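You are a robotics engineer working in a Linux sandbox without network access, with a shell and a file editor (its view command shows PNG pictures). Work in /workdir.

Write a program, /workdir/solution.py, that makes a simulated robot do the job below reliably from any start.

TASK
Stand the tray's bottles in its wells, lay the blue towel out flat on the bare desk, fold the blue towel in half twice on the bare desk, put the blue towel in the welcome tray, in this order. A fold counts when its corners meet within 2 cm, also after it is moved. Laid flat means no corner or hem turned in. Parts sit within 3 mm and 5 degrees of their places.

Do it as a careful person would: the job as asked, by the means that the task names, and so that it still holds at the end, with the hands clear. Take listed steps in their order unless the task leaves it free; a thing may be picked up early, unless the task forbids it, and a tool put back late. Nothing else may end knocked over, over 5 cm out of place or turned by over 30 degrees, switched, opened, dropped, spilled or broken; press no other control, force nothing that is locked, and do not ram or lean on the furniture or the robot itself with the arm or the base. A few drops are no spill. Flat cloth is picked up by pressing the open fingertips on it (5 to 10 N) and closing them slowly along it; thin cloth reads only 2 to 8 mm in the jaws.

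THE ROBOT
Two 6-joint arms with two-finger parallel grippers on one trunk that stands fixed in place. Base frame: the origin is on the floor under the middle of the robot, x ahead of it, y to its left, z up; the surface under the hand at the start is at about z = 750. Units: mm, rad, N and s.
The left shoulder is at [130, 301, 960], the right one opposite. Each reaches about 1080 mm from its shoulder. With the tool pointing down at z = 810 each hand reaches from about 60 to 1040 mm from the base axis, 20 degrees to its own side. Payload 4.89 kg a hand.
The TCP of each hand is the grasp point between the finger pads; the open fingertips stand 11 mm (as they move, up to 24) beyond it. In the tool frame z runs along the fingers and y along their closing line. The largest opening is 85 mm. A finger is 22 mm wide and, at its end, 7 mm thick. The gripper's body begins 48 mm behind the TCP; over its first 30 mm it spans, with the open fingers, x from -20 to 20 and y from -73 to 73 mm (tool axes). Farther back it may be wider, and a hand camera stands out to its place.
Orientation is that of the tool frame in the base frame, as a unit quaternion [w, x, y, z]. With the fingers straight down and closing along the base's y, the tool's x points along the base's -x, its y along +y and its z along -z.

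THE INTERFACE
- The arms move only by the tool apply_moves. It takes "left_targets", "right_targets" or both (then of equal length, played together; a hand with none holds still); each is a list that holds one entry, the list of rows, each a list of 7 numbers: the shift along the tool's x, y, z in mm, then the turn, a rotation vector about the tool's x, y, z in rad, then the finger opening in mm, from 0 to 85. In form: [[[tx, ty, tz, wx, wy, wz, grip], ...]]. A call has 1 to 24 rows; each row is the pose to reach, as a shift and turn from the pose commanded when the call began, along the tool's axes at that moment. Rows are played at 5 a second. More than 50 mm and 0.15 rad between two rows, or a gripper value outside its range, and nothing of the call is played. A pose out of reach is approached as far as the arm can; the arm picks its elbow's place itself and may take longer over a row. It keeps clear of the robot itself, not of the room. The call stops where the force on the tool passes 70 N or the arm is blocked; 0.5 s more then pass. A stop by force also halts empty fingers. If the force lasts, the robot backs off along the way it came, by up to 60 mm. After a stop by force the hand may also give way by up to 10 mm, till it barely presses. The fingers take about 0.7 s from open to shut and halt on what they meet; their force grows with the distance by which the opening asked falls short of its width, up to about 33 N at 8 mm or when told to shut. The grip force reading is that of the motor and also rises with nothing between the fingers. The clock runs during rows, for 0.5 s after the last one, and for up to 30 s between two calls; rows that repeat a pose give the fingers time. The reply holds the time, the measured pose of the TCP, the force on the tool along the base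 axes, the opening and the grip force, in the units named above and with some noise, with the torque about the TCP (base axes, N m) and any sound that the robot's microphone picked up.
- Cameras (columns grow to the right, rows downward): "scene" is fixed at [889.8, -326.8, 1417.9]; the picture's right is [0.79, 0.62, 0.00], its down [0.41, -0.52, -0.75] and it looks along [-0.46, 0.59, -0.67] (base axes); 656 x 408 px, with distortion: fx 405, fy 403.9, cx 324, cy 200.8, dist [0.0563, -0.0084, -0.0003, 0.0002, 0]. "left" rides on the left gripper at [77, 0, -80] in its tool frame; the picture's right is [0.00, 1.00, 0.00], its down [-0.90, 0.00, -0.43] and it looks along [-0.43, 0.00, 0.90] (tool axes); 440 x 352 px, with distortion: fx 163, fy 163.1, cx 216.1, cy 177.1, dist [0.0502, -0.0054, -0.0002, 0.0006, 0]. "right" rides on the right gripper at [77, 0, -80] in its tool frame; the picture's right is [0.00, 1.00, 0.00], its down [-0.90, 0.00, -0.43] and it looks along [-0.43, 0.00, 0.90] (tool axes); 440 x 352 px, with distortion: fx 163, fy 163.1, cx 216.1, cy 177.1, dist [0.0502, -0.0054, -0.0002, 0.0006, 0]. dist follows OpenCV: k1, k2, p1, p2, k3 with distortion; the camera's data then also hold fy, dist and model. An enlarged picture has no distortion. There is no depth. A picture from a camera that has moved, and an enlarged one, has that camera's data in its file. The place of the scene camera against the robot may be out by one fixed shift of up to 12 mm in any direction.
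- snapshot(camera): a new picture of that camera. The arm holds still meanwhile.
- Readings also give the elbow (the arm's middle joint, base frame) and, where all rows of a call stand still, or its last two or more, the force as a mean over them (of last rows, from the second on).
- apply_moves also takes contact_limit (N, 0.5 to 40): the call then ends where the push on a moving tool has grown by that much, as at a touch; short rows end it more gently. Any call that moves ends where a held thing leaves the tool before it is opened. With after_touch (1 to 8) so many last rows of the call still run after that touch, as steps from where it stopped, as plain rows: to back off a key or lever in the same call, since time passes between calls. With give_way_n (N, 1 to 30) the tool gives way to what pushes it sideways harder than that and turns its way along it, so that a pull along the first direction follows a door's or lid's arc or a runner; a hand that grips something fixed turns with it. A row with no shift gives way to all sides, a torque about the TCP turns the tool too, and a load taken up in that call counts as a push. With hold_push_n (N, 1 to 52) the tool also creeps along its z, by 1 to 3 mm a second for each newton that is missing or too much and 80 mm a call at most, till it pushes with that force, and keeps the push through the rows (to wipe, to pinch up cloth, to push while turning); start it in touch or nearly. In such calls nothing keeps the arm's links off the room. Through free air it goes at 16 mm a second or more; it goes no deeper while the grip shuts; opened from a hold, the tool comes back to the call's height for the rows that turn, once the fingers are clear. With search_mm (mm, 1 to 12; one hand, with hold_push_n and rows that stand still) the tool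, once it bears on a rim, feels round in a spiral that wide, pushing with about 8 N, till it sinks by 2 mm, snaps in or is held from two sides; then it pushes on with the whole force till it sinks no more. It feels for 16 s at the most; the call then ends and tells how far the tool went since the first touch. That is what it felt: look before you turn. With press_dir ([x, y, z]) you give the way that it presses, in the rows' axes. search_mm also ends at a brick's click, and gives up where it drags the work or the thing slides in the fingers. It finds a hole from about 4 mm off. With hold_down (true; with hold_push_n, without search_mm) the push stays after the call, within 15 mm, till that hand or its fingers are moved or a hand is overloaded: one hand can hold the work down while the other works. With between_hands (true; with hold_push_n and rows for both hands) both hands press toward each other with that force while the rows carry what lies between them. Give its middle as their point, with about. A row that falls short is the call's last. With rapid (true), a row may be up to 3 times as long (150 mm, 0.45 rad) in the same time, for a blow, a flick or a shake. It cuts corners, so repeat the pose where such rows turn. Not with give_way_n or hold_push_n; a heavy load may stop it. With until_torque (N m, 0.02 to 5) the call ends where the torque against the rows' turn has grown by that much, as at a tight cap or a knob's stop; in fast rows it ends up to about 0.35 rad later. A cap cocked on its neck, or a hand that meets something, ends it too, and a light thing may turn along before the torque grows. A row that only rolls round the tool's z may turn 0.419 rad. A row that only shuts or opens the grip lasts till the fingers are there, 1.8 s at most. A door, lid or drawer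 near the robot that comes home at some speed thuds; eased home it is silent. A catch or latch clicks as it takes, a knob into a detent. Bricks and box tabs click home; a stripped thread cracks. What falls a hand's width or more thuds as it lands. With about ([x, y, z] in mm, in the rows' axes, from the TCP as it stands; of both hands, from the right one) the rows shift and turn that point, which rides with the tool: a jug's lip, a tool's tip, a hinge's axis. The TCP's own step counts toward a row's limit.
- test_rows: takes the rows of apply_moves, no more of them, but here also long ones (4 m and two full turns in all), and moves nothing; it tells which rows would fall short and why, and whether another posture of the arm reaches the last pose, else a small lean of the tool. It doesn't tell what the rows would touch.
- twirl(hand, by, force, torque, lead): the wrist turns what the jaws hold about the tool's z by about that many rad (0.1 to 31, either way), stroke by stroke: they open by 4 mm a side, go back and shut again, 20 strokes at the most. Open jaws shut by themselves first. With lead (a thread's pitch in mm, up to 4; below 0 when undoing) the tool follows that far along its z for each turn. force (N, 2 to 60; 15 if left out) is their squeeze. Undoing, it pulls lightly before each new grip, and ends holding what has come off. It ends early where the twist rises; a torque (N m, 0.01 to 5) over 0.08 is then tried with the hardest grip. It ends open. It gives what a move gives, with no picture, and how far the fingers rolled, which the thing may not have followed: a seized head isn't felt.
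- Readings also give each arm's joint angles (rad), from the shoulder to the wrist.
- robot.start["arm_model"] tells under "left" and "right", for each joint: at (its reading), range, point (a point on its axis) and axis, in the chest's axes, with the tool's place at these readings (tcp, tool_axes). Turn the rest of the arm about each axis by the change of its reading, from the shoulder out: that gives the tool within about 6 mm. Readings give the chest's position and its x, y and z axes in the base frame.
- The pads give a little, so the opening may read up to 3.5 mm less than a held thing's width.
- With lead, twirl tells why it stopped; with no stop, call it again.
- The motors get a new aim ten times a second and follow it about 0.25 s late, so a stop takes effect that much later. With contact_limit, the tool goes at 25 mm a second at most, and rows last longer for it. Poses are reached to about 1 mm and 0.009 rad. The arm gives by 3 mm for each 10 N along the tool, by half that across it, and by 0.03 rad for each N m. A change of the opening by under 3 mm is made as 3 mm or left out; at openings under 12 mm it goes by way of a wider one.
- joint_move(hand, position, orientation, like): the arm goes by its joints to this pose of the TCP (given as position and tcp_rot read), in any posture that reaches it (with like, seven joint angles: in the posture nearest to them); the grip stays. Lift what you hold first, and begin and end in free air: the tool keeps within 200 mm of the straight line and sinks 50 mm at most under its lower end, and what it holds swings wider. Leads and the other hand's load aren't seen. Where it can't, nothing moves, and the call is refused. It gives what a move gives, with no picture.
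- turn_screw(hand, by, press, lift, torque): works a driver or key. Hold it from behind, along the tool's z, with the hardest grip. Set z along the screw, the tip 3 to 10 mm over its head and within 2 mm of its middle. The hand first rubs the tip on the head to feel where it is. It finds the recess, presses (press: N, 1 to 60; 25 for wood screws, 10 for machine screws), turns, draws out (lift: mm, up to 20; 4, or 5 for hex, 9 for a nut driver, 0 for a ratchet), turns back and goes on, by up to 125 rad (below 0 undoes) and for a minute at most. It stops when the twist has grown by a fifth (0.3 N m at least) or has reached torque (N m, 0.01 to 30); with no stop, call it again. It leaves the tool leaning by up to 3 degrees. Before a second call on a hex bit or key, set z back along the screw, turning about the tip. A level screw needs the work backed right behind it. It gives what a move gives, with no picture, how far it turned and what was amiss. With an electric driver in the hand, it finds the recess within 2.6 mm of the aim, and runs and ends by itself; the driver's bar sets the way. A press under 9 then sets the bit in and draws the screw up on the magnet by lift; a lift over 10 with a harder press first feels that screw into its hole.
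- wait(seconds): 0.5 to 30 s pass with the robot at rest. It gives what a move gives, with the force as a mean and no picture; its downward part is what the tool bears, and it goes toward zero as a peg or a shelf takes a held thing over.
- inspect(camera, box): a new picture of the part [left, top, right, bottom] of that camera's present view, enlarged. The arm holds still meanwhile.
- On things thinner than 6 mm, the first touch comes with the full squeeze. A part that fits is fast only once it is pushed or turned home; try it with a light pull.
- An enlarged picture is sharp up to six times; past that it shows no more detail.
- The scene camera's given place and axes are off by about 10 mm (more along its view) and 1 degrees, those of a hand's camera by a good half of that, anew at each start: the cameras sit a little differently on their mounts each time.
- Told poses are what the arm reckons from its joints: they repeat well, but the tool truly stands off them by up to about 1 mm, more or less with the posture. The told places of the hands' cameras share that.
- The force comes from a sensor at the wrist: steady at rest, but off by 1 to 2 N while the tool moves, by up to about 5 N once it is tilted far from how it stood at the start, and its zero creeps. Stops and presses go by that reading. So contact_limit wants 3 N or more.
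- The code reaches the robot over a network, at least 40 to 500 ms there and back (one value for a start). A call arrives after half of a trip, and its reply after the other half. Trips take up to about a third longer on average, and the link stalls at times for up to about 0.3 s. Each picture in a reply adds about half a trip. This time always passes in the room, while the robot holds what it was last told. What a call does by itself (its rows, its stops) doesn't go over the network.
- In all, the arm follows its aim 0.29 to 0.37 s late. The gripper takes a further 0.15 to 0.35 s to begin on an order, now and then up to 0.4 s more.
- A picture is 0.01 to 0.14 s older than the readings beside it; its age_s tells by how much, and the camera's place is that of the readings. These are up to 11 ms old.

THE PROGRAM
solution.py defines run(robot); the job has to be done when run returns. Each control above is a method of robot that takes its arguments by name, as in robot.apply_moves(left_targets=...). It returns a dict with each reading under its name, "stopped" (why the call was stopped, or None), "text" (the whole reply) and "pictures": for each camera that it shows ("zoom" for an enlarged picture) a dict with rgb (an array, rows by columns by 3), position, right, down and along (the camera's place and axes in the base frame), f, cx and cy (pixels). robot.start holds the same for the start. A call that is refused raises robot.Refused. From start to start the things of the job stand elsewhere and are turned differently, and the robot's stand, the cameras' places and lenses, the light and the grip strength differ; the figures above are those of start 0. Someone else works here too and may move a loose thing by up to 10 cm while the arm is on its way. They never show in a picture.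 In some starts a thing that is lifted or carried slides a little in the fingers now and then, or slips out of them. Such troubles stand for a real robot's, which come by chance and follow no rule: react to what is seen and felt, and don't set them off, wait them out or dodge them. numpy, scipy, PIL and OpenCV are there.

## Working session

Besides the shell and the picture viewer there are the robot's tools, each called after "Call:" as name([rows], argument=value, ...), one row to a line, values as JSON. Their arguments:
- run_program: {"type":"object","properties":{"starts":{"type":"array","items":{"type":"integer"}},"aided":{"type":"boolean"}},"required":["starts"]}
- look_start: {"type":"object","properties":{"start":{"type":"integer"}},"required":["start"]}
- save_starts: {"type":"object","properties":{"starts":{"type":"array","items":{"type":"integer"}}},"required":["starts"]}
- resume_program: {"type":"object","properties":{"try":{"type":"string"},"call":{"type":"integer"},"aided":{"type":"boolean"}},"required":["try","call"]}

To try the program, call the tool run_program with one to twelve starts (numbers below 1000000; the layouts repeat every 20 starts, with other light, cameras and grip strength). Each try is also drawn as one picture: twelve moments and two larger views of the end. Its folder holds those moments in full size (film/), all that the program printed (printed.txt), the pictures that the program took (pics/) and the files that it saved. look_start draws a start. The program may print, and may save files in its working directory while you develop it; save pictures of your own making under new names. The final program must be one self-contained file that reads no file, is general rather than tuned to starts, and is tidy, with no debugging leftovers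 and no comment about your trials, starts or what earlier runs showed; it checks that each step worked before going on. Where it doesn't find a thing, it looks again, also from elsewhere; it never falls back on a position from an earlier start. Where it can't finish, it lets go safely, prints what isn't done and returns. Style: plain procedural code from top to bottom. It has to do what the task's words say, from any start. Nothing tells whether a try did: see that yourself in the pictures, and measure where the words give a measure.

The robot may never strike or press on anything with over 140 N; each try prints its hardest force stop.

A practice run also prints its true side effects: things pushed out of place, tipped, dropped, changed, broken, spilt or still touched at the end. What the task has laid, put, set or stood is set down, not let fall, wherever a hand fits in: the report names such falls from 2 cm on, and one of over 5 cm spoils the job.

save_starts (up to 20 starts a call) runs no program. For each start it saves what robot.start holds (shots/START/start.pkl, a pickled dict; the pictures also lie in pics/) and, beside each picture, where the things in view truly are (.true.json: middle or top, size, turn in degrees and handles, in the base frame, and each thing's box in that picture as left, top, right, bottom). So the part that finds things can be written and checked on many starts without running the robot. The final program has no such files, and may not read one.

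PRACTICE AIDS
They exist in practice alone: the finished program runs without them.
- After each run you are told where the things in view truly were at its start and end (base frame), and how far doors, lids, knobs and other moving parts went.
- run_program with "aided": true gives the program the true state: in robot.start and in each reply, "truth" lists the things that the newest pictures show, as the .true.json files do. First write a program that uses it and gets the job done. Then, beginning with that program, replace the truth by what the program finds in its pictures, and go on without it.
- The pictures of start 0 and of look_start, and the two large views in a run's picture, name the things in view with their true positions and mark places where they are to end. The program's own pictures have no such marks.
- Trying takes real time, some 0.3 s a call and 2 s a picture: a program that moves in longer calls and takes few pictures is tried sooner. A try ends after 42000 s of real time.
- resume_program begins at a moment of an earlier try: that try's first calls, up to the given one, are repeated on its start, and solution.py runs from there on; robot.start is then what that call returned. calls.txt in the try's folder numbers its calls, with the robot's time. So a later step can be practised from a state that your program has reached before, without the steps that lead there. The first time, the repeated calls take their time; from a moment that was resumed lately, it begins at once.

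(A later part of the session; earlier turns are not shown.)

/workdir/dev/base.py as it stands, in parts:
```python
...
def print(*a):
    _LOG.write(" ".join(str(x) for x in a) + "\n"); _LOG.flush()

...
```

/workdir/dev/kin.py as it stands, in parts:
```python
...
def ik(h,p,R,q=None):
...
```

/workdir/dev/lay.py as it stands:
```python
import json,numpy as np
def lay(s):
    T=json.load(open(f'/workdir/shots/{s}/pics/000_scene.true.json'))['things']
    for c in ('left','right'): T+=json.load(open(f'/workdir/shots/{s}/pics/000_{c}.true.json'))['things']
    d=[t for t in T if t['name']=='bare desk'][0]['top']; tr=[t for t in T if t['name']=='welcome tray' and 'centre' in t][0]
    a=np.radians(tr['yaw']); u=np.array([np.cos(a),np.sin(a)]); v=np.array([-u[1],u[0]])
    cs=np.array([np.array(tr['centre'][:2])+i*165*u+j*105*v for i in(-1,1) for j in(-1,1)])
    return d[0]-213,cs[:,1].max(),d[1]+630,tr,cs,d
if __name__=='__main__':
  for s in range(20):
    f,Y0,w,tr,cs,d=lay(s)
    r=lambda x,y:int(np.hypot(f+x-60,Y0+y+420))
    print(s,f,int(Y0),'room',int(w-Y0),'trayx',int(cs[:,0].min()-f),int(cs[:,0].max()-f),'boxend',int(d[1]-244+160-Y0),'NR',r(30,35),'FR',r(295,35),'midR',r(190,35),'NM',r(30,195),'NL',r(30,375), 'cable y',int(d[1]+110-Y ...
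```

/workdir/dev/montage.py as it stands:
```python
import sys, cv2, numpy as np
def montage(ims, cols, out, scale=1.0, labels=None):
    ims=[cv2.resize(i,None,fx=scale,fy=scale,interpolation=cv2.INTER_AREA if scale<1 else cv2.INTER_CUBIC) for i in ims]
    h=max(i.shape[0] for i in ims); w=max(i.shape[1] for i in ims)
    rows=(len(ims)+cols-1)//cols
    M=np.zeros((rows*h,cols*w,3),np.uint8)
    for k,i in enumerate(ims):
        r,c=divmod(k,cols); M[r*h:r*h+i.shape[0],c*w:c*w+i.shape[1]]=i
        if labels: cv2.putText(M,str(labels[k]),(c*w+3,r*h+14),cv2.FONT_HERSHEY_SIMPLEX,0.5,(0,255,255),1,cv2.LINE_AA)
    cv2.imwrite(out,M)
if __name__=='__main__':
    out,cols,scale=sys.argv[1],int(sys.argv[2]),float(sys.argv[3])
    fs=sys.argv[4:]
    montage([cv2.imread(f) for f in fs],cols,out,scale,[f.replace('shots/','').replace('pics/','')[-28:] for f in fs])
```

```bash
mkdir -p /workdir/src && cd /workdir && cat > src/a_core.py <<'EOF'
"""Stands the bottles in the tray's wells, lays the towel flat, folds it twice and puts it in the tray.

Lengths are in mm and angles in rad, in the base frame. All seeing is done with the hand cameras.
"""
from itertools import combinations, product

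import cv2
import numpy as np
from scipy.ndimage import gaussian_filter1d, map_coordinates
from scipy.optimize import least_squares
from scipy.spatial.transform import Rotation

# The robot
HANDS = ("left", "right")
SIDE = {"left": 1, "right": -1}
ARM_BASE = {"left": np.array([60.0, 420.0]), "right": np.array([60.0, -420.0])}
SHOULDER_Z = 960.0
CAMERA = np.array([77.0, 0.0, -80.0])
HAND_BALLS = np.array([[0, 0, -60, 26], [0, 42, -40, 22], [0, -42, -40, 22], [0, 0, -105, 42], [0, 0, -160, 44],
                       [0, 0, -230, 62], [*CAMERA, 28]], float)  # x, y, z in the tool frame, and radius

# The things
DESK = 750.0
DESK_DEPTH = 426.0
TRAY_FLOOR, TRAY_RIM = 756.0, 778.0
TRAY_HALF = np.array([165.0, 105.0])
WELLS_FROM_MIDDLE, WELL_PITCH, WELL_RADIUS = 132.0, 63.0, 16.0
COMPARTMENT_FROM_MIDDLE = 33.0
BOTTLE_HEIGHT, BOTTLE_WIDTH, CAP_DEPTH = 84.0, 30.0, 9.0
TOWEL_LONG, TOWEL_SHORT = 390.0, 294.0

UP = np.array([0.0, 0.0, 1.0])

hand = {h: {"fix": np.zeros(6)} for h in HANDS}  # the latest readings, and the camera's correction
world = {}                                       # the robot, and what has been seen of the room


class Trouble(Exception):
    """A step did not work."""


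# ---------------------------------------------------------------- geometry

def unit(v):
    return np.asarray(v, float) / np.linalg.norm(v)


def norm(v):
    return np.linalg.norm(v, axis=-1)


def heading(v):
    return np.arctan2(v[1], v[0])


def toward(angle):
    return np.array([np.cos(angle), np.sin(angle)])


def across(v):
    """v turned a quarter turn to the left."""
    return np.stack([-v[..., 1], v[..., 0]], -1)


def wrap(angle, period=2 * np.pi):
    return (angle + period / 2) % period - period / 2


def at(xy, z):
    xy = np.asarray(xy, float)[..., :2]
    return np.concatenate([xy, np.broadcast_to(z, xy.shape[:-1])[..., None]], -1)


def turned(rotation_vector):
    return Rotation.from_rotvec(rotation_vector).as_matrix()


def down(yaw=0.0, lean=0.0, lean_to=np.pi):
    """The tool pointing down, its jaws closing along y turned by yaw, its tip leaning toward the heading lean_to."""
    return turned(at(-lean * across(toward(lean_to)), 0)) @ turned(yaw * UP) @ np.diag([-1.0, 1.0, -1.0])


def tip_length(opening):
    """How far the fingertips stand beyond the TCP."""
    return np.interp(opening, [0, 20, 45, 65, 85], [24, 24, 22, 18, 11])


def reaches(h, p, R):
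    """Whether the arm gets to this pose with its elbow and wrist off their stops."""
    wrist = p - 242 * R[:, 2] - at(ARM_BASE[h], SHOULDER_Z)
    if norm(wrist[:2]) < 180:
        return False
    plane = toward(heading(wrist) + SIDE[h] * np.arcsin(133 / norm(wrist[:2])))
    link = unit(np.cross(R[:, 2], at(across(plane), 0)))
    joint = wrist - 100 * link
    roll = np.arctan2(link @ R[:, 1], -link @ R[:, 0])
    return 150 < np.hypot(joint[:2] @ plane, joint[2]) < 806 and abs(roll) < 2.85


def hand_balls(p, R):
    return p + HAND_BALLS[:, :3] @ R.T


def clears(p, R):
    """Whether the hand keeps off the desk, the wall, the tray, its bottles and what stands behind the tray."""
    c, radius = hand_balls(p, R), HAND_BALLS[:, 3] + 4
    tray = world["tray"]
    local = (c[:, :2] - tray["middle"]) @ np.c_[tray["axis"], across(tray["axis"])]
    gaps = [c[:, 2] - DESK, world["wall"] - c[:, 1],
            norm(np.maximum(np.c_[np.abs(local) - TRAY_HALF, c[:, 2] - TRAY_RIM], 0)),
            norm(np.maximum(np.c_[world["behind"][0] - c[:, 0], c[:, 1] - world["behind"][1], c[:, 2] - DESK - 160], 0))]
    for well in tray["wells"]:
        gaps.append(norm(np.maximum(np.c_[norm(c[:, :2] - well) - 14, c[:, 2] - TRAY_FLOOR - BOTTLE_HEIGHT], 0)))
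    return bool(np.all(np.array(gaps) > radius))


# ---------------------------------------------------------------- moving

def read(reply):
    for h in HANDS:
        if h + "_position" in reply:
            w, x, y, z = reply[h + "_tcp_rot"]
            hand[h].update(p=np.array(reply[h + "_position"], float), R=Rotation.from_quat([x, y, z, w]).as_matrix(),
                           opening=reply[h + "_opening"])
    dev_read(reply)  # dev
    return reply


def play(paths, **options):
    """Plays (position, orientation, grip) rows for one hand or both; tells why they were stopped, or None."""
    for first in range(0, len(next(iter(paths.values()))), 24):
        targets = {}
        for h, path in paths.items():
            p0, R0 = hand[h]["p"], hand[h]["R"]
            rows = [[*R0.T @ (p - p0), *Rotation.from_matrix(R0.T @ R).as_rotvec(), grip] for p, R, grip in path[first:first + 24]]
            targets[h + "_targets"] = [np.array(rows).tolist()]
            hand[h]["grip"] = rows[-1][6]
        try:
            stopped = read(world["robot"].apply_moves(**targets, **options))["stopped"]
        except world["robot"].Refused as refusal:
            raise Trouble(f"a move was refused: {refusal}")
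        if stopped:
            return stopped
    return None


def route(legs, speed=240.0, rest=0, **options):
    """Moves through (position, orientation, grip) waypoints, where None keeps what was before; tells why it stopped."""
    paths = {h: [(hand[h]["p"], hand[h]["R"], hand[h]["grip"])] for h in legs}
    for waypoints in zip(*legs.values()):
        steps = {}
        for h, (p, R, grip) in zip(legs, waypoints):
            p0, R0, grip0 = paths[h][-1]
            steps[h] = (np.zeros(3) if p is None else p - p0,
                        np.zeros(3) if R is None else Rotation.from_matrix(R0.T @ R).as_rotvec(),
                        grip0 if grip is None else grip)
        count = int(np.ceil(max(max(5 * norm(shift) / speed, norm(turn) / 0.135, 1) for shift, turn, _ in steps.values())))
        for h, (shift, turn, grip) in steps.items():
            p0, R0, _ = paths[h][-1]
            paths[h] += [(p0 + shift * i / count, R0 @ turned(turn * i / count), grip) for i in range(1, count + 1)]
    stopped = play({h: path[1:] + path[-1:] * rest for h, path in paths.items()}, **options)
    if not stopped and any(norm(hand[h]["p"] - paths[h][-1][0]) > 10 for h in legs):
        return "a hand fell short"
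    return stopped


def travel(legs, **options):
    """A route that has to run to its end."""
    stopped = route(legs, **options)
    if stopped:
        raise Trouble(stopped)


def move(h, p=None, R=None, grip=None, **options):
    travel({h: [(p, R, grip)]}, **options)


def touch_down(h, lowest, force=4):
    """Lowers the hand till it touches; False if it gets to the height lowest without a touch."""
    return route({h: [(at(hand[h]["p"], lowest), None, None)]}, speed=25, contact_limit=force) is not None


def rise(h, z):
    """The waypoint straight over the hand at the height z or above, drawn in as far as the arm's reach asks."""
    p, R = at(hand[h]["p"], max(z, hand[h]["p"][2])), hand[h]["R"]
    for _ in range(12):
        if not reaches(h, p, R) and norm(p[:2] - ARM_BASE[h]) > 600:
            p = p - at(10 * unit(p[:2] - ARM_BASE[h]), 0)
    return p, None, None


def parking(h):
    """Waypoints that take an empty hand out of the other one's way."""
    return [rise(h, 930), (np.array([480.0, -250.0, 1040.0] if h == "right" else [470.0, 620.0, 1080.0]), down(), 85)]
EOF
cat > src/b_see.py <<'EOF'


# ---------------------------------------------------------------- seeing

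def corrected(pic, fix):
    """The picture with its camera turned by fix[:3] / 200 and shifted by fix[3:], in the camera's own axes."""
    axes = np.c_[pic["right"], pic["down"], pic["along"]]
    right, downward, along = (axes @ turned(fix[:3] / 200)).T
    return dict(pic, position=pic["position"] + axes @ fix[3:], right=right, down=downward, along=along)


def picture(h, box):
    pic = corrected(read(world["robot"].inspect(camera=h, box=[float(b) for b in box]))["pictures"]["zoom"], hand[h]["fix"])
    dev_keep(h, pic)  # dev
    return pic


def look_at(h, target, distance, half_width, yaw=0.0, lean=0.26):
    """Takes a picture of the target from about that distance, clear of the fingers."""
    R = down(yaw, lean, yaw + np.pi)
    p = target - R @ (CAMERA + distance * unit([-0.26, 0, 0.966]))
    for _ in range(30):
        if not reaches(h, p, R):
            p = p + at(10 * unit(ARM_BASE[h] + [450, 0] - p[:2]), 0)
    travel({h: [rise(h, min(p[2], 900)), (p, R, 85)]}, rest=1)
    return picture(h, [216 - half_width, 150 - 0.8 * half_width, 216 + half_width, 150 + 0.8 * half_width])


def project(pic, points):
    d = np.asarray(points, float) - pic["position"]
    depth = d @ pic["along"]
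    return np.stack([pic["cx"] + pic["f"] * (d @ pic["right"]) / depth, pic["cy"] + pic["f"] * (d @ pic["down"]) / depth], -1)


def on_level(pic, pixels, z):
    """Where the rays of these pixels meet the level z, as x and y."""
    uv = (np.asarray(pixels, float) - [pic["cx"], pic["cy"]]) / pic["f"]
    ray = pic["along"] + uv[..., :1] * pic["right"] + uv[..., 1:] * pic["down"]
    return pic["position"][:2] + ray[..., :2] * (z - pic["position"][2]) / np.minimum(ray[..., 2:], -0.05)


def in_view(pic, points, margin=0):
    uv = project(pic, points)
    return np.all((uv >= margin) & (uv <= np.array(pic["rgb"].shape[1::-1]) - 1 - margin), axis=-1)


def sample(pic, image, points):
    uv = project(pic, points)
    return map_coordinates(image, [uv[..., 1], uv[..., 0]], order=1, mode="nearest")


def channels(pic, blur=0.7):
    return cv2.split(cv2.GaussianBlur(pic["rgb"].astype(np.float32), (0, 0), blur))


def level_grid(pic, z, step):
    """A grid of points on the level z over all that the picture shows; its rows run along x."""
    h, w = pic["rgb"].shape[:2]
    seen = np.clip(on_level(pic, [[0, 0], [w, 0], [0, h], [w, h]], z), pic["position"][:2] - 560, pic["position"][:2] + 560)
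    xs, ys = (np.arange(low, high, step) for low, high in zip(seen.min(0), seen.max(0)))
    return at(np.stack(np.meshgrid(xs, ys, indexing="ij"), -1), z)


def towel_mask(pic):
    r, g, b = channels(pic, 0.8)
    return ((b - r > 0.08 * (b + r + 10)) & (b > g) & (b > 25)).astype(np.uint8)


def well_middle(pic, image, middle):
    """Refines the middle of a well from the steps in brightness along rays."""
    rays = toward(np.linspace(0, 2 * np.pi, 48, endpoint=False)).T
    radii = WELL_RADIUS + np.arange(-3.5, 4, 0.2)
    for _ in range(3):
        values = sample(pic, image, at(middle + rays[:, None] * radii[:, None], TRAY_RIM))
        edge = radii[gaussian_filter1d(values, 3, axis=1, order=1, mode="nearest").argmax(1)]
        fit = least_squares(lambda v: edge - v[2] - rays @ v[:2], [0, 0, WELL_RADIUS], loss="soft_l1", f_scale=0.4)
        middle = middle + fit.x[:2]
    return middle


def empty_wells(pic):
    """The middles of all that looks like an empty well, the clearest first."""
    step = 1.5
    image = np.log(channels(pic, 0.4)[0] + 8)
    grid = level_grid(pic, TRAY_RIM, step)
    top = cv2.GaussianBlur(sample(pic, image, grid), (0, 0), 0.8)
    steps = []
    for ray in toward(np.linspace(0, 2 * np.pi, 16, endpoint=False)).T:
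        inside, outside = (np.roll(top, -np.round(ray * (WELL_RADIUS + d) / step).astype(int), (0, 1)) for d in (-3, 4.5))
        steps.append(outside - inside)
    score = np.sort(steps, axis=0)[1:6].mean(0) * cv2.erode(in_view(pic, grid).astype(np.uint8), np.ones((21, 21)))
    peaks = (score > 0.12) & (score == cv2.dilate(score, np.ones((21, 21))))
    return [well_middle(pic, image, p[:2]) for p in grid[peaks][np.argsort(-score[peaks])[:8]]]


def row_of_three(points):
    """The three of the points that stand as the wells do, from near to far, or None."""
    for trio in combinations(points, 3):
        a, b, c = max(([trio[i], trio[i - 1], trio[i - 2]] for i in range(3)), key=lambda t: norm(t[0] - t[2]))
        if abs(norm(c - a) - 2 * WELL_PITCH) < 9 and norm(a + c - 2 * b) < 9:
            return np.array([a, b, c] if a[0] < c[0] else [c, b, a])
    return None


def bottle_masks(pic):
    """The pixels of the bottles' green glass, and those that are as black as their caps."""
    r, g, b = channels(pic)
    green = (g > 1.25 * r + 2) & (g > 1.03 * b)
    bright = np.median(r)
    black = ~green & (r - b < 0.1 * (r + b) + 2) & (b - r < 0.14 * (r + b) + 3) & (r < bright)
    return green, black


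def caps(pic):
    """The pixels of the middles of the black patches that border on green glass."""
    green, black = bottle_masks(pic)
    black = cv2.morphologyEx(black.astype(np.uint8), cv2.MORPH_OPEN, np.ones((3, 3)))
    count, labels, stats, middles = cv2.connectedComponentsWithStats(black)
    found = []
    for i in range(1, count):
        pixels_per_mm = pic["f"] / norm(at(on_level(pic, middles[i], TRAY_RIM + 30), TRAY_RIM + 30) - pic["position"])
        if 150 < stats[i, cv2.CC_STAT_AREA] / pixels_per_mm ** 2 < 1400:
            size = 2 * int(4 * pixels_per_mm) + 3
            if np.sum(green & (cv2.dilate((labels == i).astype(np.uint8), np.ones((size, size))) > 0)) > 25 * pixels_per_mm ** 2:
                found.append(middles[i])
    return found
EOF
cat > dev/hooks.py <<'EOF'


import pickle, time
D = {"n": 0, "log": open("log.txt", "w"), "t": 0}

def log(*a):
    D["log"].write(f"{D['t']:.0f} " + " ".join(str(x) for x in a) + "\n"); D["log"].flush()

def rel(P):
    P = np.array(P, float)
    P[..., 0] -= world.get("front", 0); P[..., 1] -= world.get("tray_end", 0)
    return str(P.round().astype(int).tolist()).replace(" ", "")

def dev_read(reply):
    D["n"] += 1
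    D["t"] = reply.get("t", D["t"])
    if reply.get("truth"):
        D["truth"] = reply["truth"]
    if reply.get("stopped") and "changed by as much" not in reply["stopped"]:
        log("STOP", reply["stopped"][:150], hands())
    D["last"] = reply

def hands():
    return " ".join(f"{h[0]}{rel(hand[h]['p'])}o={hand[h]['opening']}" for h in HANDS)

def dev_keep(h, pic):
    pickle.dump((pic, D.get("truth"), {h: dict(hand[h]) for h in HANDS}, {k: v for k, v in world.items() if k != "robot"}), open(f"{D['n'] - 1:03d}_{h[0]}.pkl", "wb"))

def truth(name):
    return [t for t in D.get("truth", []) if t["name"] == name]

def towel_truth():
    t = truth("blue towel")
    return f"open {t[0]['lies_open']} top {t[0]['top_z']:.0f} {rel(t[0]['own_corners'])}" if t else ""
EOF
cat > dev/lib.py <<'EOF'
import os,sys,glob,pickle,numpy as np,cv2
sys.path.insert(0,'/workdir/dev')
os.chdir('/tmp')
exec(''.join(open(f).read() for f in sorted(glob.glob('/workdir/src/*.py'))+['/workdir/dev/hooks.py']))
os.chdir('/workdir')
from lay import lay
np.set_printoptions(precision=1,suppress=True,linewidth=200)
def load(f): return pickle.load(open(f,'rb'))
EOF
cat > /tmp/t.py <<'EOF'
exec(open('/workdir/dev/lib.py').read())
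import kin
rng=np.random.default_rng(0); bad=0;n=0
for i in range(300):
    h=HANDS[i%2]; p=np.r_[rng.uniform(300,850),rng.uniform(0,800),rng.uniform(780,1200)]
    R=down(rng.uniform(-2.5,2.5),rng.uniform(0,0.6),rng.uniform(0,1.5))
    q,e,er=kin.ik(h,p,R); ok=e<0.5 and er<0.01 and 0.33<q[2]<2.77 and abs(q[5])<2.85
    n+=ok
    if ok!=reaches(h,p,R): bad+=1; print(h,p,q.round(2),round(e),ok) if bad<8 else 0
print(n,bad)
for s in (1,2,6,7,10,11,17,18):
    fix=load(f'runs/009_start{s}/fix.p')
    for f in ('01_over_r','08_bottles','09_near'):
        pic,T,H=load(f'runs/009_start{s}/{f}.pkl'); pic=corrected(pic,fix['right'])
        B=np.array([t['centre'][:2] for t in T if t['name']=='mouthwash bottle'])
        out=[]
        for c in caps(pic):
            q=on_level(pic,c,831); out.append(q-B[norm(B-q).argmin()])
        print(s,f,row_of_three(empty_wells(pic)) is not None,len(empty_wells(pic)),*out)
EOF
python3 /tmp/t.py
```

```text
left [ 322.3  585.6 1038. ] [-1.4 -0.8  2.4  1.7  1.1 -3. ] 0 False
left [ 302.7  609.4 1043.3] [-1.5 -1.   2.5  1.9  1.1  0.8] 0 True
197 2
1 01_over_r True 8 [-0.7  0.1] [-1.4 -0.5]
1 08_bottles True 8 [-0.7 -0.2] [-0.4  1.2] [-0.1  0.5]
1 09_near False 1 [4.9 0.4]
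2 01_over_r True 8 [-0.2 -0.4] [-0.5 -1.3] [-1.4 -1.6]
2 08_bottles True 8 [0.3 0.4] [-0.3  0. ] [0.1 0.2]
2 09_near False 2 [ 2.5 -0.1]
6 01_over_r True 8 [-2.2 -2.6] [-1.6 -1.2] [-2.5 -2.7]
6 08_bottles True 7 [-0.3 -1.5] [  5.6 -39. ]
6 09_near False 2 [ 3.3 -0.1] [-13.8  20.9]
7 01_over_r True 8 [0.6 4.1] [0.1 0.7] [0.8 2.1] [ 170.2 -370.9]
7 08_bottles True 7 [-0.9  2.2] [-1.  -1.7] [0.2 1.4]
7 09_near False 3 [6.1 0.4]
10 01_over_r True 8 [1.8 0.7] [-0.3  1. ] [0.8 1.6]
10 08_bottles True 7 [ 0.3 -0.8] [-0.8  0.7] [0.8 1.1]
10 09_near False 1 [ 4.5 -0.2] [-2.7 20.7]
11 01_over_r True 8 [ 0.2 -1.8] [-2.1 -0.4] [-0.1 -1.1]
11 08_bottles True 8 [-0.6 -1.5] [-0.9  1.4] [-0.1  0.8]
11 09_near False 1 [4.7 0.6]
17 01_over_r True 8 [0.4 1.2] [0.5 1.6] [1.8 1. ]
17 08_bottles True 6 [ 0.  -0.8] [0.7 0.4] [ 1.  -1.7]
17 09_near False 1 [ 2.1 -7. ] [ 3.3 -0.7]
18 01_over_r True 8 [ 1.3 -0.2] [ 0.9 -0.8] [0.8 0.1]
18 08_bottles True 8 [ 0.4 -0.6] [-0.2 -0.7] [ 0.9 -0.6]
18 09_near False 1 [4.1 1. ]
```

```bash
cd /workdir; ls; ls src dev runs | head -120; cat src/a_core.py
```

```text
__pycache__
dev
pics
runs
shots
solution.py
src
start0
view
dev:
base.py
e1.py
e2.py
e3.py
e4.py
e5.py
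e6.py
hem.py
hooks.py
kin.py
lay.py
lib.py
mk.sh
montage.py
mp.py
see1.py

runs:
002_start0
003_start0
004_start0
004_start2
004_start3
004_start4
005_start0
005_start13
005_start15
005_start3
005_start4
005_start8
006_start0
006_start13
006_start15
006_start3
006_start4
006_start8
007_start13
007_start4
008_start0
008_start1
008_start11
008_start13
008_start15
008_start18
008_start3
008_start4
008_start6
008_start8
009_start1
009_start10
009_start11
009_start17
009_start18
009_start2
009_start6
009_start7

src:
a_core.py
b_see.py
"""Stands the bottles in the tray's wells, lays the towel flat, folds it twice and puts it in the tray.

Lengths are in mm and angles in rad, in the base frame. All seeing is done with the hand cameras.
"""
from itertools import combinations, product

import cv2
import numpy as np
from scipy.ndimage import gaussian_filter1d, map_coordinates
from scipy.optimize import least_squares
from scipy.spatial.transform import Rotation

# The robot
HANDS = ("left", "right")
SIDE = {"left": 1, "right": -1}
ARM_BASE = {"left": np.array([60.0, 420.0]), "right": np.array([60.0, -420.0])}
SHOULDER_Z = 960.0
CAMERA = np.array([77.0, 0.0, -80.0])
HAND_BALLS = np.array([[0, 0, -60, 26], [0, 42, -40, 22], [0, -42, -40, 22], [0, 0, -105, 42], [0, 0, -160, 44],
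                       [0, 0, -230, 62], [*CAMERA, 28]], float)  # x, y, z in the tool frame, and radius

# The things
DESK = 750.0
DESK_DEPTH = 426.0
TRAY_FLOOR, TRAY_RIM = 756.0, 778.0
TRAY_HALF = np.array([165.0, 105.0])
WELLS_FROM_MIDDLE, WELL_PITCH, WELL_RADIUS = 132.0, 63.0, 16.0
COMPARTMENT_FROM_MIDDLE = 33.0
BOTTLE_HEIGHT, BOTTLE_WIDTH, CAP_DEPTH = 84.0, 30.0, 9.0
TOWEL_LONG, TOWEL_SHORT = 390.0, 294.0

UP = np.array([0.0, 0.0, 1.0])

hand = {h: {"fix": np.zeros(6)} for h in HANDS}  # the latest readings, and the camera's correction
world = {}                                       # the robot, and what has been seen of the room


class Trouble(Exception):
    """A step did not work."""


# ---------------------------------------------------------------- geometry

def unit(v):
    return np.asarray(v, float) / np.linalg.norm(v)


def norm(v):
    return np.linalg.norm(v, axis=-1)


def heading(v):
    return np.arctan2(v[1], v[0])


def toward(angle):
    return np.array([np.cos(angle), np.sin(angle)])


def across(v):
    """v turned a quarter turn to the left."""
    return np.stack([-v[..., 1], v[..., 0]], -1)


def wrap(angle, period=2 * np.pi):
    return (angle + period / 2) % period - period / 2


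def at(xy, z):
    xy = np.asarray(xy, float)[..., :2]
    return np.concatenate([xy, np.broadcast_to(z, xy.shape[:-1])[..., None]], -1)


def turned(rotation_vector):
    return Rotation.from_rotvec(rotation_vector).as_matrix()


def down(yaw=0.0, lean=0.0, lean_to=np.pi):
    """The tool pointing down, its jaws closing along y turned by yaw, its tip leaning toward the heading lean_to."""
    return turned(at(-lean * across(toward(lean_to)), 0)) @ turned(yaw * UP) @ np.diag([-1.0, 1.0, -1.0])


def tip_length(opening):
    """How far the fingertips stand beyond the TCP."""
    return np.interp(opening, [0, 20, 45, 65, 85], [24, 24, 22, 18, 11])


def reaches(h, p, R):
    """Whether the arm gets to this pose with its elbow and wrist off their stops."""
    wrist = p - 242 * R[:, 2] - at(ARM_BASE[h], SHOULDER_Z)
    if norm(wrist[:2]) < 180:
        return False
    plane = toward(heading(wrist) + SIDE[h] * np.arcsin(133 / norm(wrist[:2])))
    link = unit(np.cross(R[:, 2], at(across(plane), 0)))
    joint = wrist - 100 * link
    roll = np.arctan2(link @ R[:, 1], -link @ R[:, 0])
    return 150 < np.hypot(joint[:2] @ plane, joint[2]) < 806 and abs(roll) < 2.85


def hand_balls(p, R):
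    return p + HAND_BALLS[:, :3] @ R.T


def clears(p, R):
    """Whether the hand keeps off the desk, the wall, the tray, its bottles and what stands behind the tray."""
    c, radius = hand_balls(p, R), HAND_BALLS[:, 3] + 4
    tray = world["tray"]
    local = (c[:, :2] - tray["middle"]) @ np.c_[tray["axis"], across(tray["axis"])]
    gaps = [c[:, 2] - DESK, world["wall"] - c[:, 1],
            norm(np.maximum(np.c_[np.abs(local) - TRAY_HALF, c[:, 2] - TRAY_RIM], 0)),
            norm(np.maximum(np.c_[world["behind"][0] - c[:, 0], c[:, 1] - world["behind"][1], c[:, 2] - DESK - 160], 0))]
    for well in tray["wells"]:
        gaps.append(norm(np.maximum(np.c_[norm(c[:, :2] - well) - 14, c[:, 2] - TRAY_FLOOR - BOTTLE_HEIGHT], 0)))
    return bool(np.all(np.array(gaps) > radius))


# ---------------------------------------------------------------- moving

def read(reply):
    for h in HANDS:
        if h + "_position" in reply:
            w, x, y, z = reply[h + "_tcp_rot"]
            hand[h].update(p=np.array(reply[h + "_position"], float), R=Rotation.from_quat([x, y, z, w]).as_matrix(),
                           opening=reply[h + "_opening"])
    dev_read(reply)  # dev
    return reply


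def play(paths, **options):
    """Plays (position, orientation, grip) rows for one hand or both; tells why they were stopped, or None."""
    for first in range(0, len(next(iter(paths.values()))), 24):
        targets = {}
        for h, path in paths.items():
            p0, R0 = hand[h]["p"], hand[h]["R"]
            rows = [[*R0.T @ (p - p0), *Rotation.from_matrix(R0.T @ R).as_rotvec(), grip] for p, R, grip in path[first:first + 24]]
            targets[h + "_targets"] = [np.array(rows).tolist()]
            hand[h]["grip"] = rows[-1][6]
        try:
            stopped = read(world["robot"].apply_moves(**targets, **options))["stopped"]
        except world["robot"].Refused as refusal:
            raise Trouble(f"a move was refused: {refusal}")
        if stopped:
            return stopped
    return None


def route(legs, speed=240.0, rest=0, **options):
    """Moves through (position, orientation, grip) waypoints, where None keeps what was before; tells why it stopped."""
    paths = {h: [(hand[h]["p"], hand[h]["R"], hand[h]["grip"])] for h in legs}
    for waypoints in zip(*legs.values()):
        steps = {}
        for h, (p, R, grip) in zip(legs, waypoints):
            p0, R0, grip0 = paths[h][-1]
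            steps[h] = (np.zeros(3) if p is None else p - p0,
                        np.zeros(3) if R is None else Rotation.from_matrix(R0.T @ R).as_rotvec(),
                        grip0 if grip is None else grip)
        count = int(np.ceil(max(max(5 * norm(shift) / speed, norm(turn) / 0.135, 1) for shift, turn, _ in steps.values())))
        for h, (shift, turn, grip) in steps.items():
            p0, R0, _ = paths[h][-1]
            paths[h] += [(p0 + shift * i / count, R0 @ turned(turn * i / count), grip) for i in range(1, count + 1)]
    stopped = play({h: path[1:] + path[-1:] * rest for h, path in paths.items()}, **options)
    if not stopped and any(norm(hand[h]["p"] - paths[h][-1][0]) > 10 for h in legs):
        return "a hand fell short"
    return stopped


def travel(legs, **options):
    """A route that has to run to its end."""
    stopped = route(legs, **options)
    if stopped:
        raise Trouble(stopped)


def move(h, p=None, R=None, grip=None, **options):
    travel({h: [(p, R, grip)]}, **options)


def touch_down(h, lowest, force=4):
    """Lowers the hand till it touches; False if it gets to the height lowest without a touch."""
    return route({h: [(at(hand[h]["p"], lowest), None, None)]}, speed=25, contact_limit=force) is not None


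def rise(h, z):
    """The waypoint straight over the hand at the height z or above, drawn in as far as the arm's reach asks."""
    p, R = at(hand[h]["p"], max(z, hand[h]["p"][2])), hand[h]["R"]
    for _ in range(12):
        if not reaches(h, p, R) and norm(p[:2] - ARM_BASE[h]) > 600:
            p = p - at(10 * unit(p[:2] - ARM_BASE[h]), 0)
    return p, None, None


def parking(h):
    """Waypoints that take an empty hand out of the other one's way."""
    return [rise(h, 930), (np.array([480.0, -250.0, 1040.0] if h == "right" else [470.0, 620.0, 1080.0]), down(), 85)]
```

```bash
cd /workdir; cat src/b_see.py; cat dev/hooks.py; cat dev/lib.py; cat dev/mk.sh; cat dev/mp.py; cat dev/lay.py
```

```text
# ---------------------------------------------------------------- seeing

def corrected(pic, fix):
    """The picture with its camera turned by fix[:3] / 200 and shifted by fix[3:], in the camera's own axes."""
    axes = np.c_[pic["right"], pic["down"], pic["along"]]
    right, downward, along = (axes @ turned(fix[:3] / 200)).T
    return dict(pic, position=pic["position"] + axes @ fix[3:], right=right, down=downward, along=along)


def picture(h, box):
    pic = corrected(read(world["robot"].inspect(camera=h, box=[float(b) for b in box]))["pictures"]["zoom"], hand[h]["fix"])
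    dev_keep(h, pic)  # dev
    return pic


def look_at(h, target, distance, half_width, yaw=0.0, lean=0.26):
    """Takes a picture of the target from about that distance, clear of the fingers."""
    R = down(yaw, lean, yaw + np.pi)
    p = target - R @ (CAMERA + distance * unit([-0.26, 0, 0.966]))
    for _ in range(30):
        if not reaches(h, p, R):
            p = p + at(10 * unit(ARM_BASE[h] + [450, 0] - p[:2]), 0)
    travel({h: [rise(h, min(p[2], 900)), (p, R, 85)]}, rest=1)
    return picture(h, [216 - half_width, 150 - 0.8 * half_width, 216 + half_width, 150 + 0.8 * half_width])


def project(pic, points):
    d = np.asarray(points, float) - pic["position"]
    depth = d @ pic["along"]
    return np.stack([pic["cx"] + pic["f"] * (d @ pic["right"]) / depth, pic["cy"] + pic["f"] * (d @ pic["down"]) / depth], -1)


def on_level(pic, pixels, z):
    """Where the rays of these pixels meet the level z, as x and y."""
    uv = (np.asarray(pixels, float) - [pic["cx"], pic["cy"]]) / pic["f"]
    ray = pic["along"] + uv[..., :1] * pic["right"] + uv[..., 1:] * pic["down"]
    return pic["position"][:2] + ray[..., :2] * (z - pic["position"][2]) / np.minimum(ray[..., 2:], -0.05)


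def in_view(pic, points, margin=0):
    uv = project(pic, points)
    return np.all((uv >= margin) & (uv <= np.array(pic["rgb"].shape[1::-1]) - 1 - margin), axis=-1)


def sample(pic, image, points):
    uv = project(pic, points)
    return map_coordinates(image, [uv[..., 1], uv[..., 0]], order=1, mode="nearest")


def channels(pic, blur=0.7):
    return cv2.split(cv2.GaussianBlur(pic["rgb"].astype(np.float32), (0, 0), blur))


def level_grid(pic, z, step):
    """A grid of points on the level z over all that the picture shows; its rows run along x."""
    h, w = pic["rgb"].shape[:2]
    seen = np.clip(on_level(pic, [[0, 0], [w, 0], [0, h], [w, h]], z), pic["position"][:2] - 560, pic["position"][:2] + 560)
    xs, ys = (np.arange(low, high, step) for low, high in zip(seen.min(0), seen.max(0)))
    return at(np.stack(np.meshgrid(xs, ys, indexing="ij"), -1), z)


def towel_mask(pic):
    r, g, b = channels(pic, 0.8)
    return ((b - r > 0.08 * (b + r + 10)) & (b > g) & (b > 25)).astype(np.uint8)


def well_middle(pic, image, middle):
    """Refines the middle of a well from the steps in brightness along rays."""
    rays = toward(np.linspace(0, 2 * np.pi, 48, endpoint=False)).T
    radii = WELL_RADIUS + np.arange(-3.5, 4, 0.2)
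    for _ in range(3):
        values = sample(pic, image, at(middle + rays[:, None] * radii[:, None], TRAY_RIM))
        edge = radii[gaussian_filter1d(values, 3, axis=1, order=1, mode="nearest").argmax(1)]
        fit = least_squares(lambda v: edge - v[2] - rays @ v[:2], [0, 0, WELL_RADIUS], loss="soft_l1", f_scale=0.4)
        middle = middle + fit.x[:2]
    return middle


def empty_wells(pic):
    """The middles of all that looks like an empty well, the clearest first."""
    step = 1.5
    image = np.log(channels(pic, 0.4)[0] + 8)
    grid = level_grid(pic, TRAY_RIM, step)
    top = cv2.GaussianBlur(sample(pic, image, grid), (0, 0), 0.8)
    steps = []
    for ray in toward(np.linspace(0, 2 * np.pi, 16, endpoint=False)).T:
        inside, outside = (np.roll(top, -np.round(ray * (WELL_RADIUS + d) / step).astype(int), (0, 1)) for d in (-3, 4.5))
        steps.append(outside - inside)
    score = np.sort(steps, axis=0)[1:6].mean(0) * cv2.erode(in_view(pic, grid).astype(np.uint8), np.ones((21, 21)))
    peaks = (score > 0.12) & (score == cv2.dilate(score, np.ones((21, 21))))
    return [well_middle(pic, image, p[:2]) for p in grid[peaks][np.argsort(-score[peaks])[:8]]]


def row_of_three(points):
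    """The three of the points that stand as the wells do, from near to far, or None."""
    for trio in combinations(points, 3):
        a, b, c = max(([trio[i], trio[i - 1], trio[i - 2]] for i in range(3)), key=lambda t: norm(t[0] - t[2]))
        if abs(norm(c - a) - 2 * WELL_PITCH) < 9 and norm(a + c - 2 * b) < 9:
            return np.array([a, b, c] if a[0] < c[0] else [c, b, a])
    return None


def bottle_masks(pic):
    """The pixels of the bottles' green glass, and those that are as black as their caps."""
    r, g, b = channels(pic)
    green = (g > 1.25 * r + 2) & (g > 1.03 * b)
    bright = np.median(r)
    black = ~green & (r - b < 0.1 * (r + b) + 2) & (b - r < 0.14 * (r + b) + 3) & (r < bright)
    return green, black


def caps(pic):
    """The pixels of the middles of the black patches that border on green glass."""
    green, black = bottle_masks(pic)
    black = cv2.morphologyEx(black.astype(np.uint8), cv2.MORPH_OPEN, np.ones((3, 3)))
    count, labels, stats, middles = cv2.connectedComponentsWithStats(black)
    found = []
    for i in range(1, count):
        pixels_per_mm = pic["f"] / norm(at(on_level(pic, middles[i], TRAY_RIM + 30), TRAY_RIM + 30) - pic["position"])
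        if 150 < stats[i, cv2.CC_STAT_AREA] / pixels_per_mm ** 2 < 1400:
            size = 2 * int(4 * pixels_per_mm) + 3
            if np.sum(green & (cv2.dilate((labels == i).astype(np.uint8), np.ones((size, size))) > 0)) > 25 * pixels_per_mm ** 2:
                found.append(middles[i])
    return found


import pickle, time
D = {"n": 0, "log": open("log.txt", "w"), "t": 0}

def log(*a):
    D["log"].write(f"{D['t']:.0f} " + " ".join(str(x) for x in a) + "\n"); D["log"].flush()

def rel(P):
    P = np.array(P, float)
    P[..., 0] -= world.get("front", 0); P[..., 1] -= world.get("tray_end", 0)
    return str(P.round().astype(int).tolist()).replace(" ", "")

def dev_read(reply):
    D["n"] += 1
    D["t"] = reply.get("t", D["t"])
    if reply.get("truth"):
        D["truth"] = reply["truth"]
    if reply.get("stopped") and "changed by as much" not in reply["stopped"]:
        log("STOP", reply["stopped"][:150], hands())
    D["last"] = reply

def hands():
    return " ".join(f"{h[0]}{rel(hand[h]['p'])}o={hand[h]['opening']}" for h in HANDS)

def dev_keep(h, pic):
    pickle.dump((pic, D.get("truth"), {h: dict(hand[h]) for h in HANDS}, {k: v for k, v in world.items() if k != "robot"}), open(f"{D['n'] - 1:03d}_{h[0]}.pkl", "wb"))

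def truth(name):
    return [t for t in D.get("truth", []) if t["name"] == name]

def towel_truth():
    t = truth("blue towel")
    return f"open {t[0]['lies_open']} top {t[0]['top_z']:.0f} {rel(t[0]['own_corners'])}" if t else ""
import os,sys,glob,pickle,numpy as np,cv2
sys.path.insert(0,'/workdir/dev')
os.chdir('/tmp')
exec(''.join(open(f).read() for f in sorted(glob.glob('/workdir/src/*.py'))+['/workdir/dev/hooks.py']))
os.chdir('/workdir')
from lay import lay
np.set_printoptions(precision=1,suppress=True,linewidth=200)
def load(f): return pickle.load(open(f,'rb'))
#!/bin/bash
cd /workdir; cat "$@" > solution.py; python3 -m py_compile solution.py && echo built
import sys,pickle,cv2,glob
sys.path.insert(0,'/workdir/dev')
from montage import montage
out,cols,scale=sys.argv[1],int(sys.argv[2]),float(sys.argv[3])
ims=[];lab=[]
for f in sys.argv[4:]:
    if f.endswith('.pkl'):
        pic=pickle.load(open(f,'rb'))[0]; im=pic['rgb'][...,::-1].copy()
        if pic['down'][2]>0.3: im=im[::-1,::-1].copy()
    else: im=cv2.imread(f)
    ims.append(im); lab.append(f.split('start')[-1].replace('pics/','')[:-4])
montage(ims,cols,out,scale,lab)
import json,numpy as np
def lay(s):
    T=json.load(open(f'/workdir/shots/{s}/pics/000_scene.true.json'))['things']
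    for c in ('left','right'): T+=json.load(open(f'/workdir/shots/{s}/pics/000_{c}.true.json'))['things']
    d=[t for t in T if t['name']=='bare desk'][0]['top']; tr=[t for t in T if t['name']=='welcome tray' and 'centre' in t][0]
    a=np.radians(tr['yaw']); u=np.array([np.cos(a),np.sin(a)]); v=np.array([-u[1],u[0]])
    cs=np.array([np.array(tr['centre'][:2])+i*165*u+j*105*v for i in(-1,1) for j in(-1,1)])
    return d[0]-213,cs[:,1].max(),d[1]+630,tr,cs,d
if __name__=='__main__':
  for s in range(20):
    f,Y0,w,tr,cs,d=lay(s)
    r=lambda x,y:int(np.hypot(f+x-60,Y0+y+420))
    print(s,f,int(Y0),'room',int(w-Y0),'trayx',int(cs[:,0].min()-f),int(cs[:,0].max()-f),'boxend',int(d[1]-244+160-Y0),'NR',r(30,35),'FR',r(295,35),'midR',r(190,35),'NM',r(30,195),'NL',r(30,375), 'cable y',int(d[1]+110-Y0))
```

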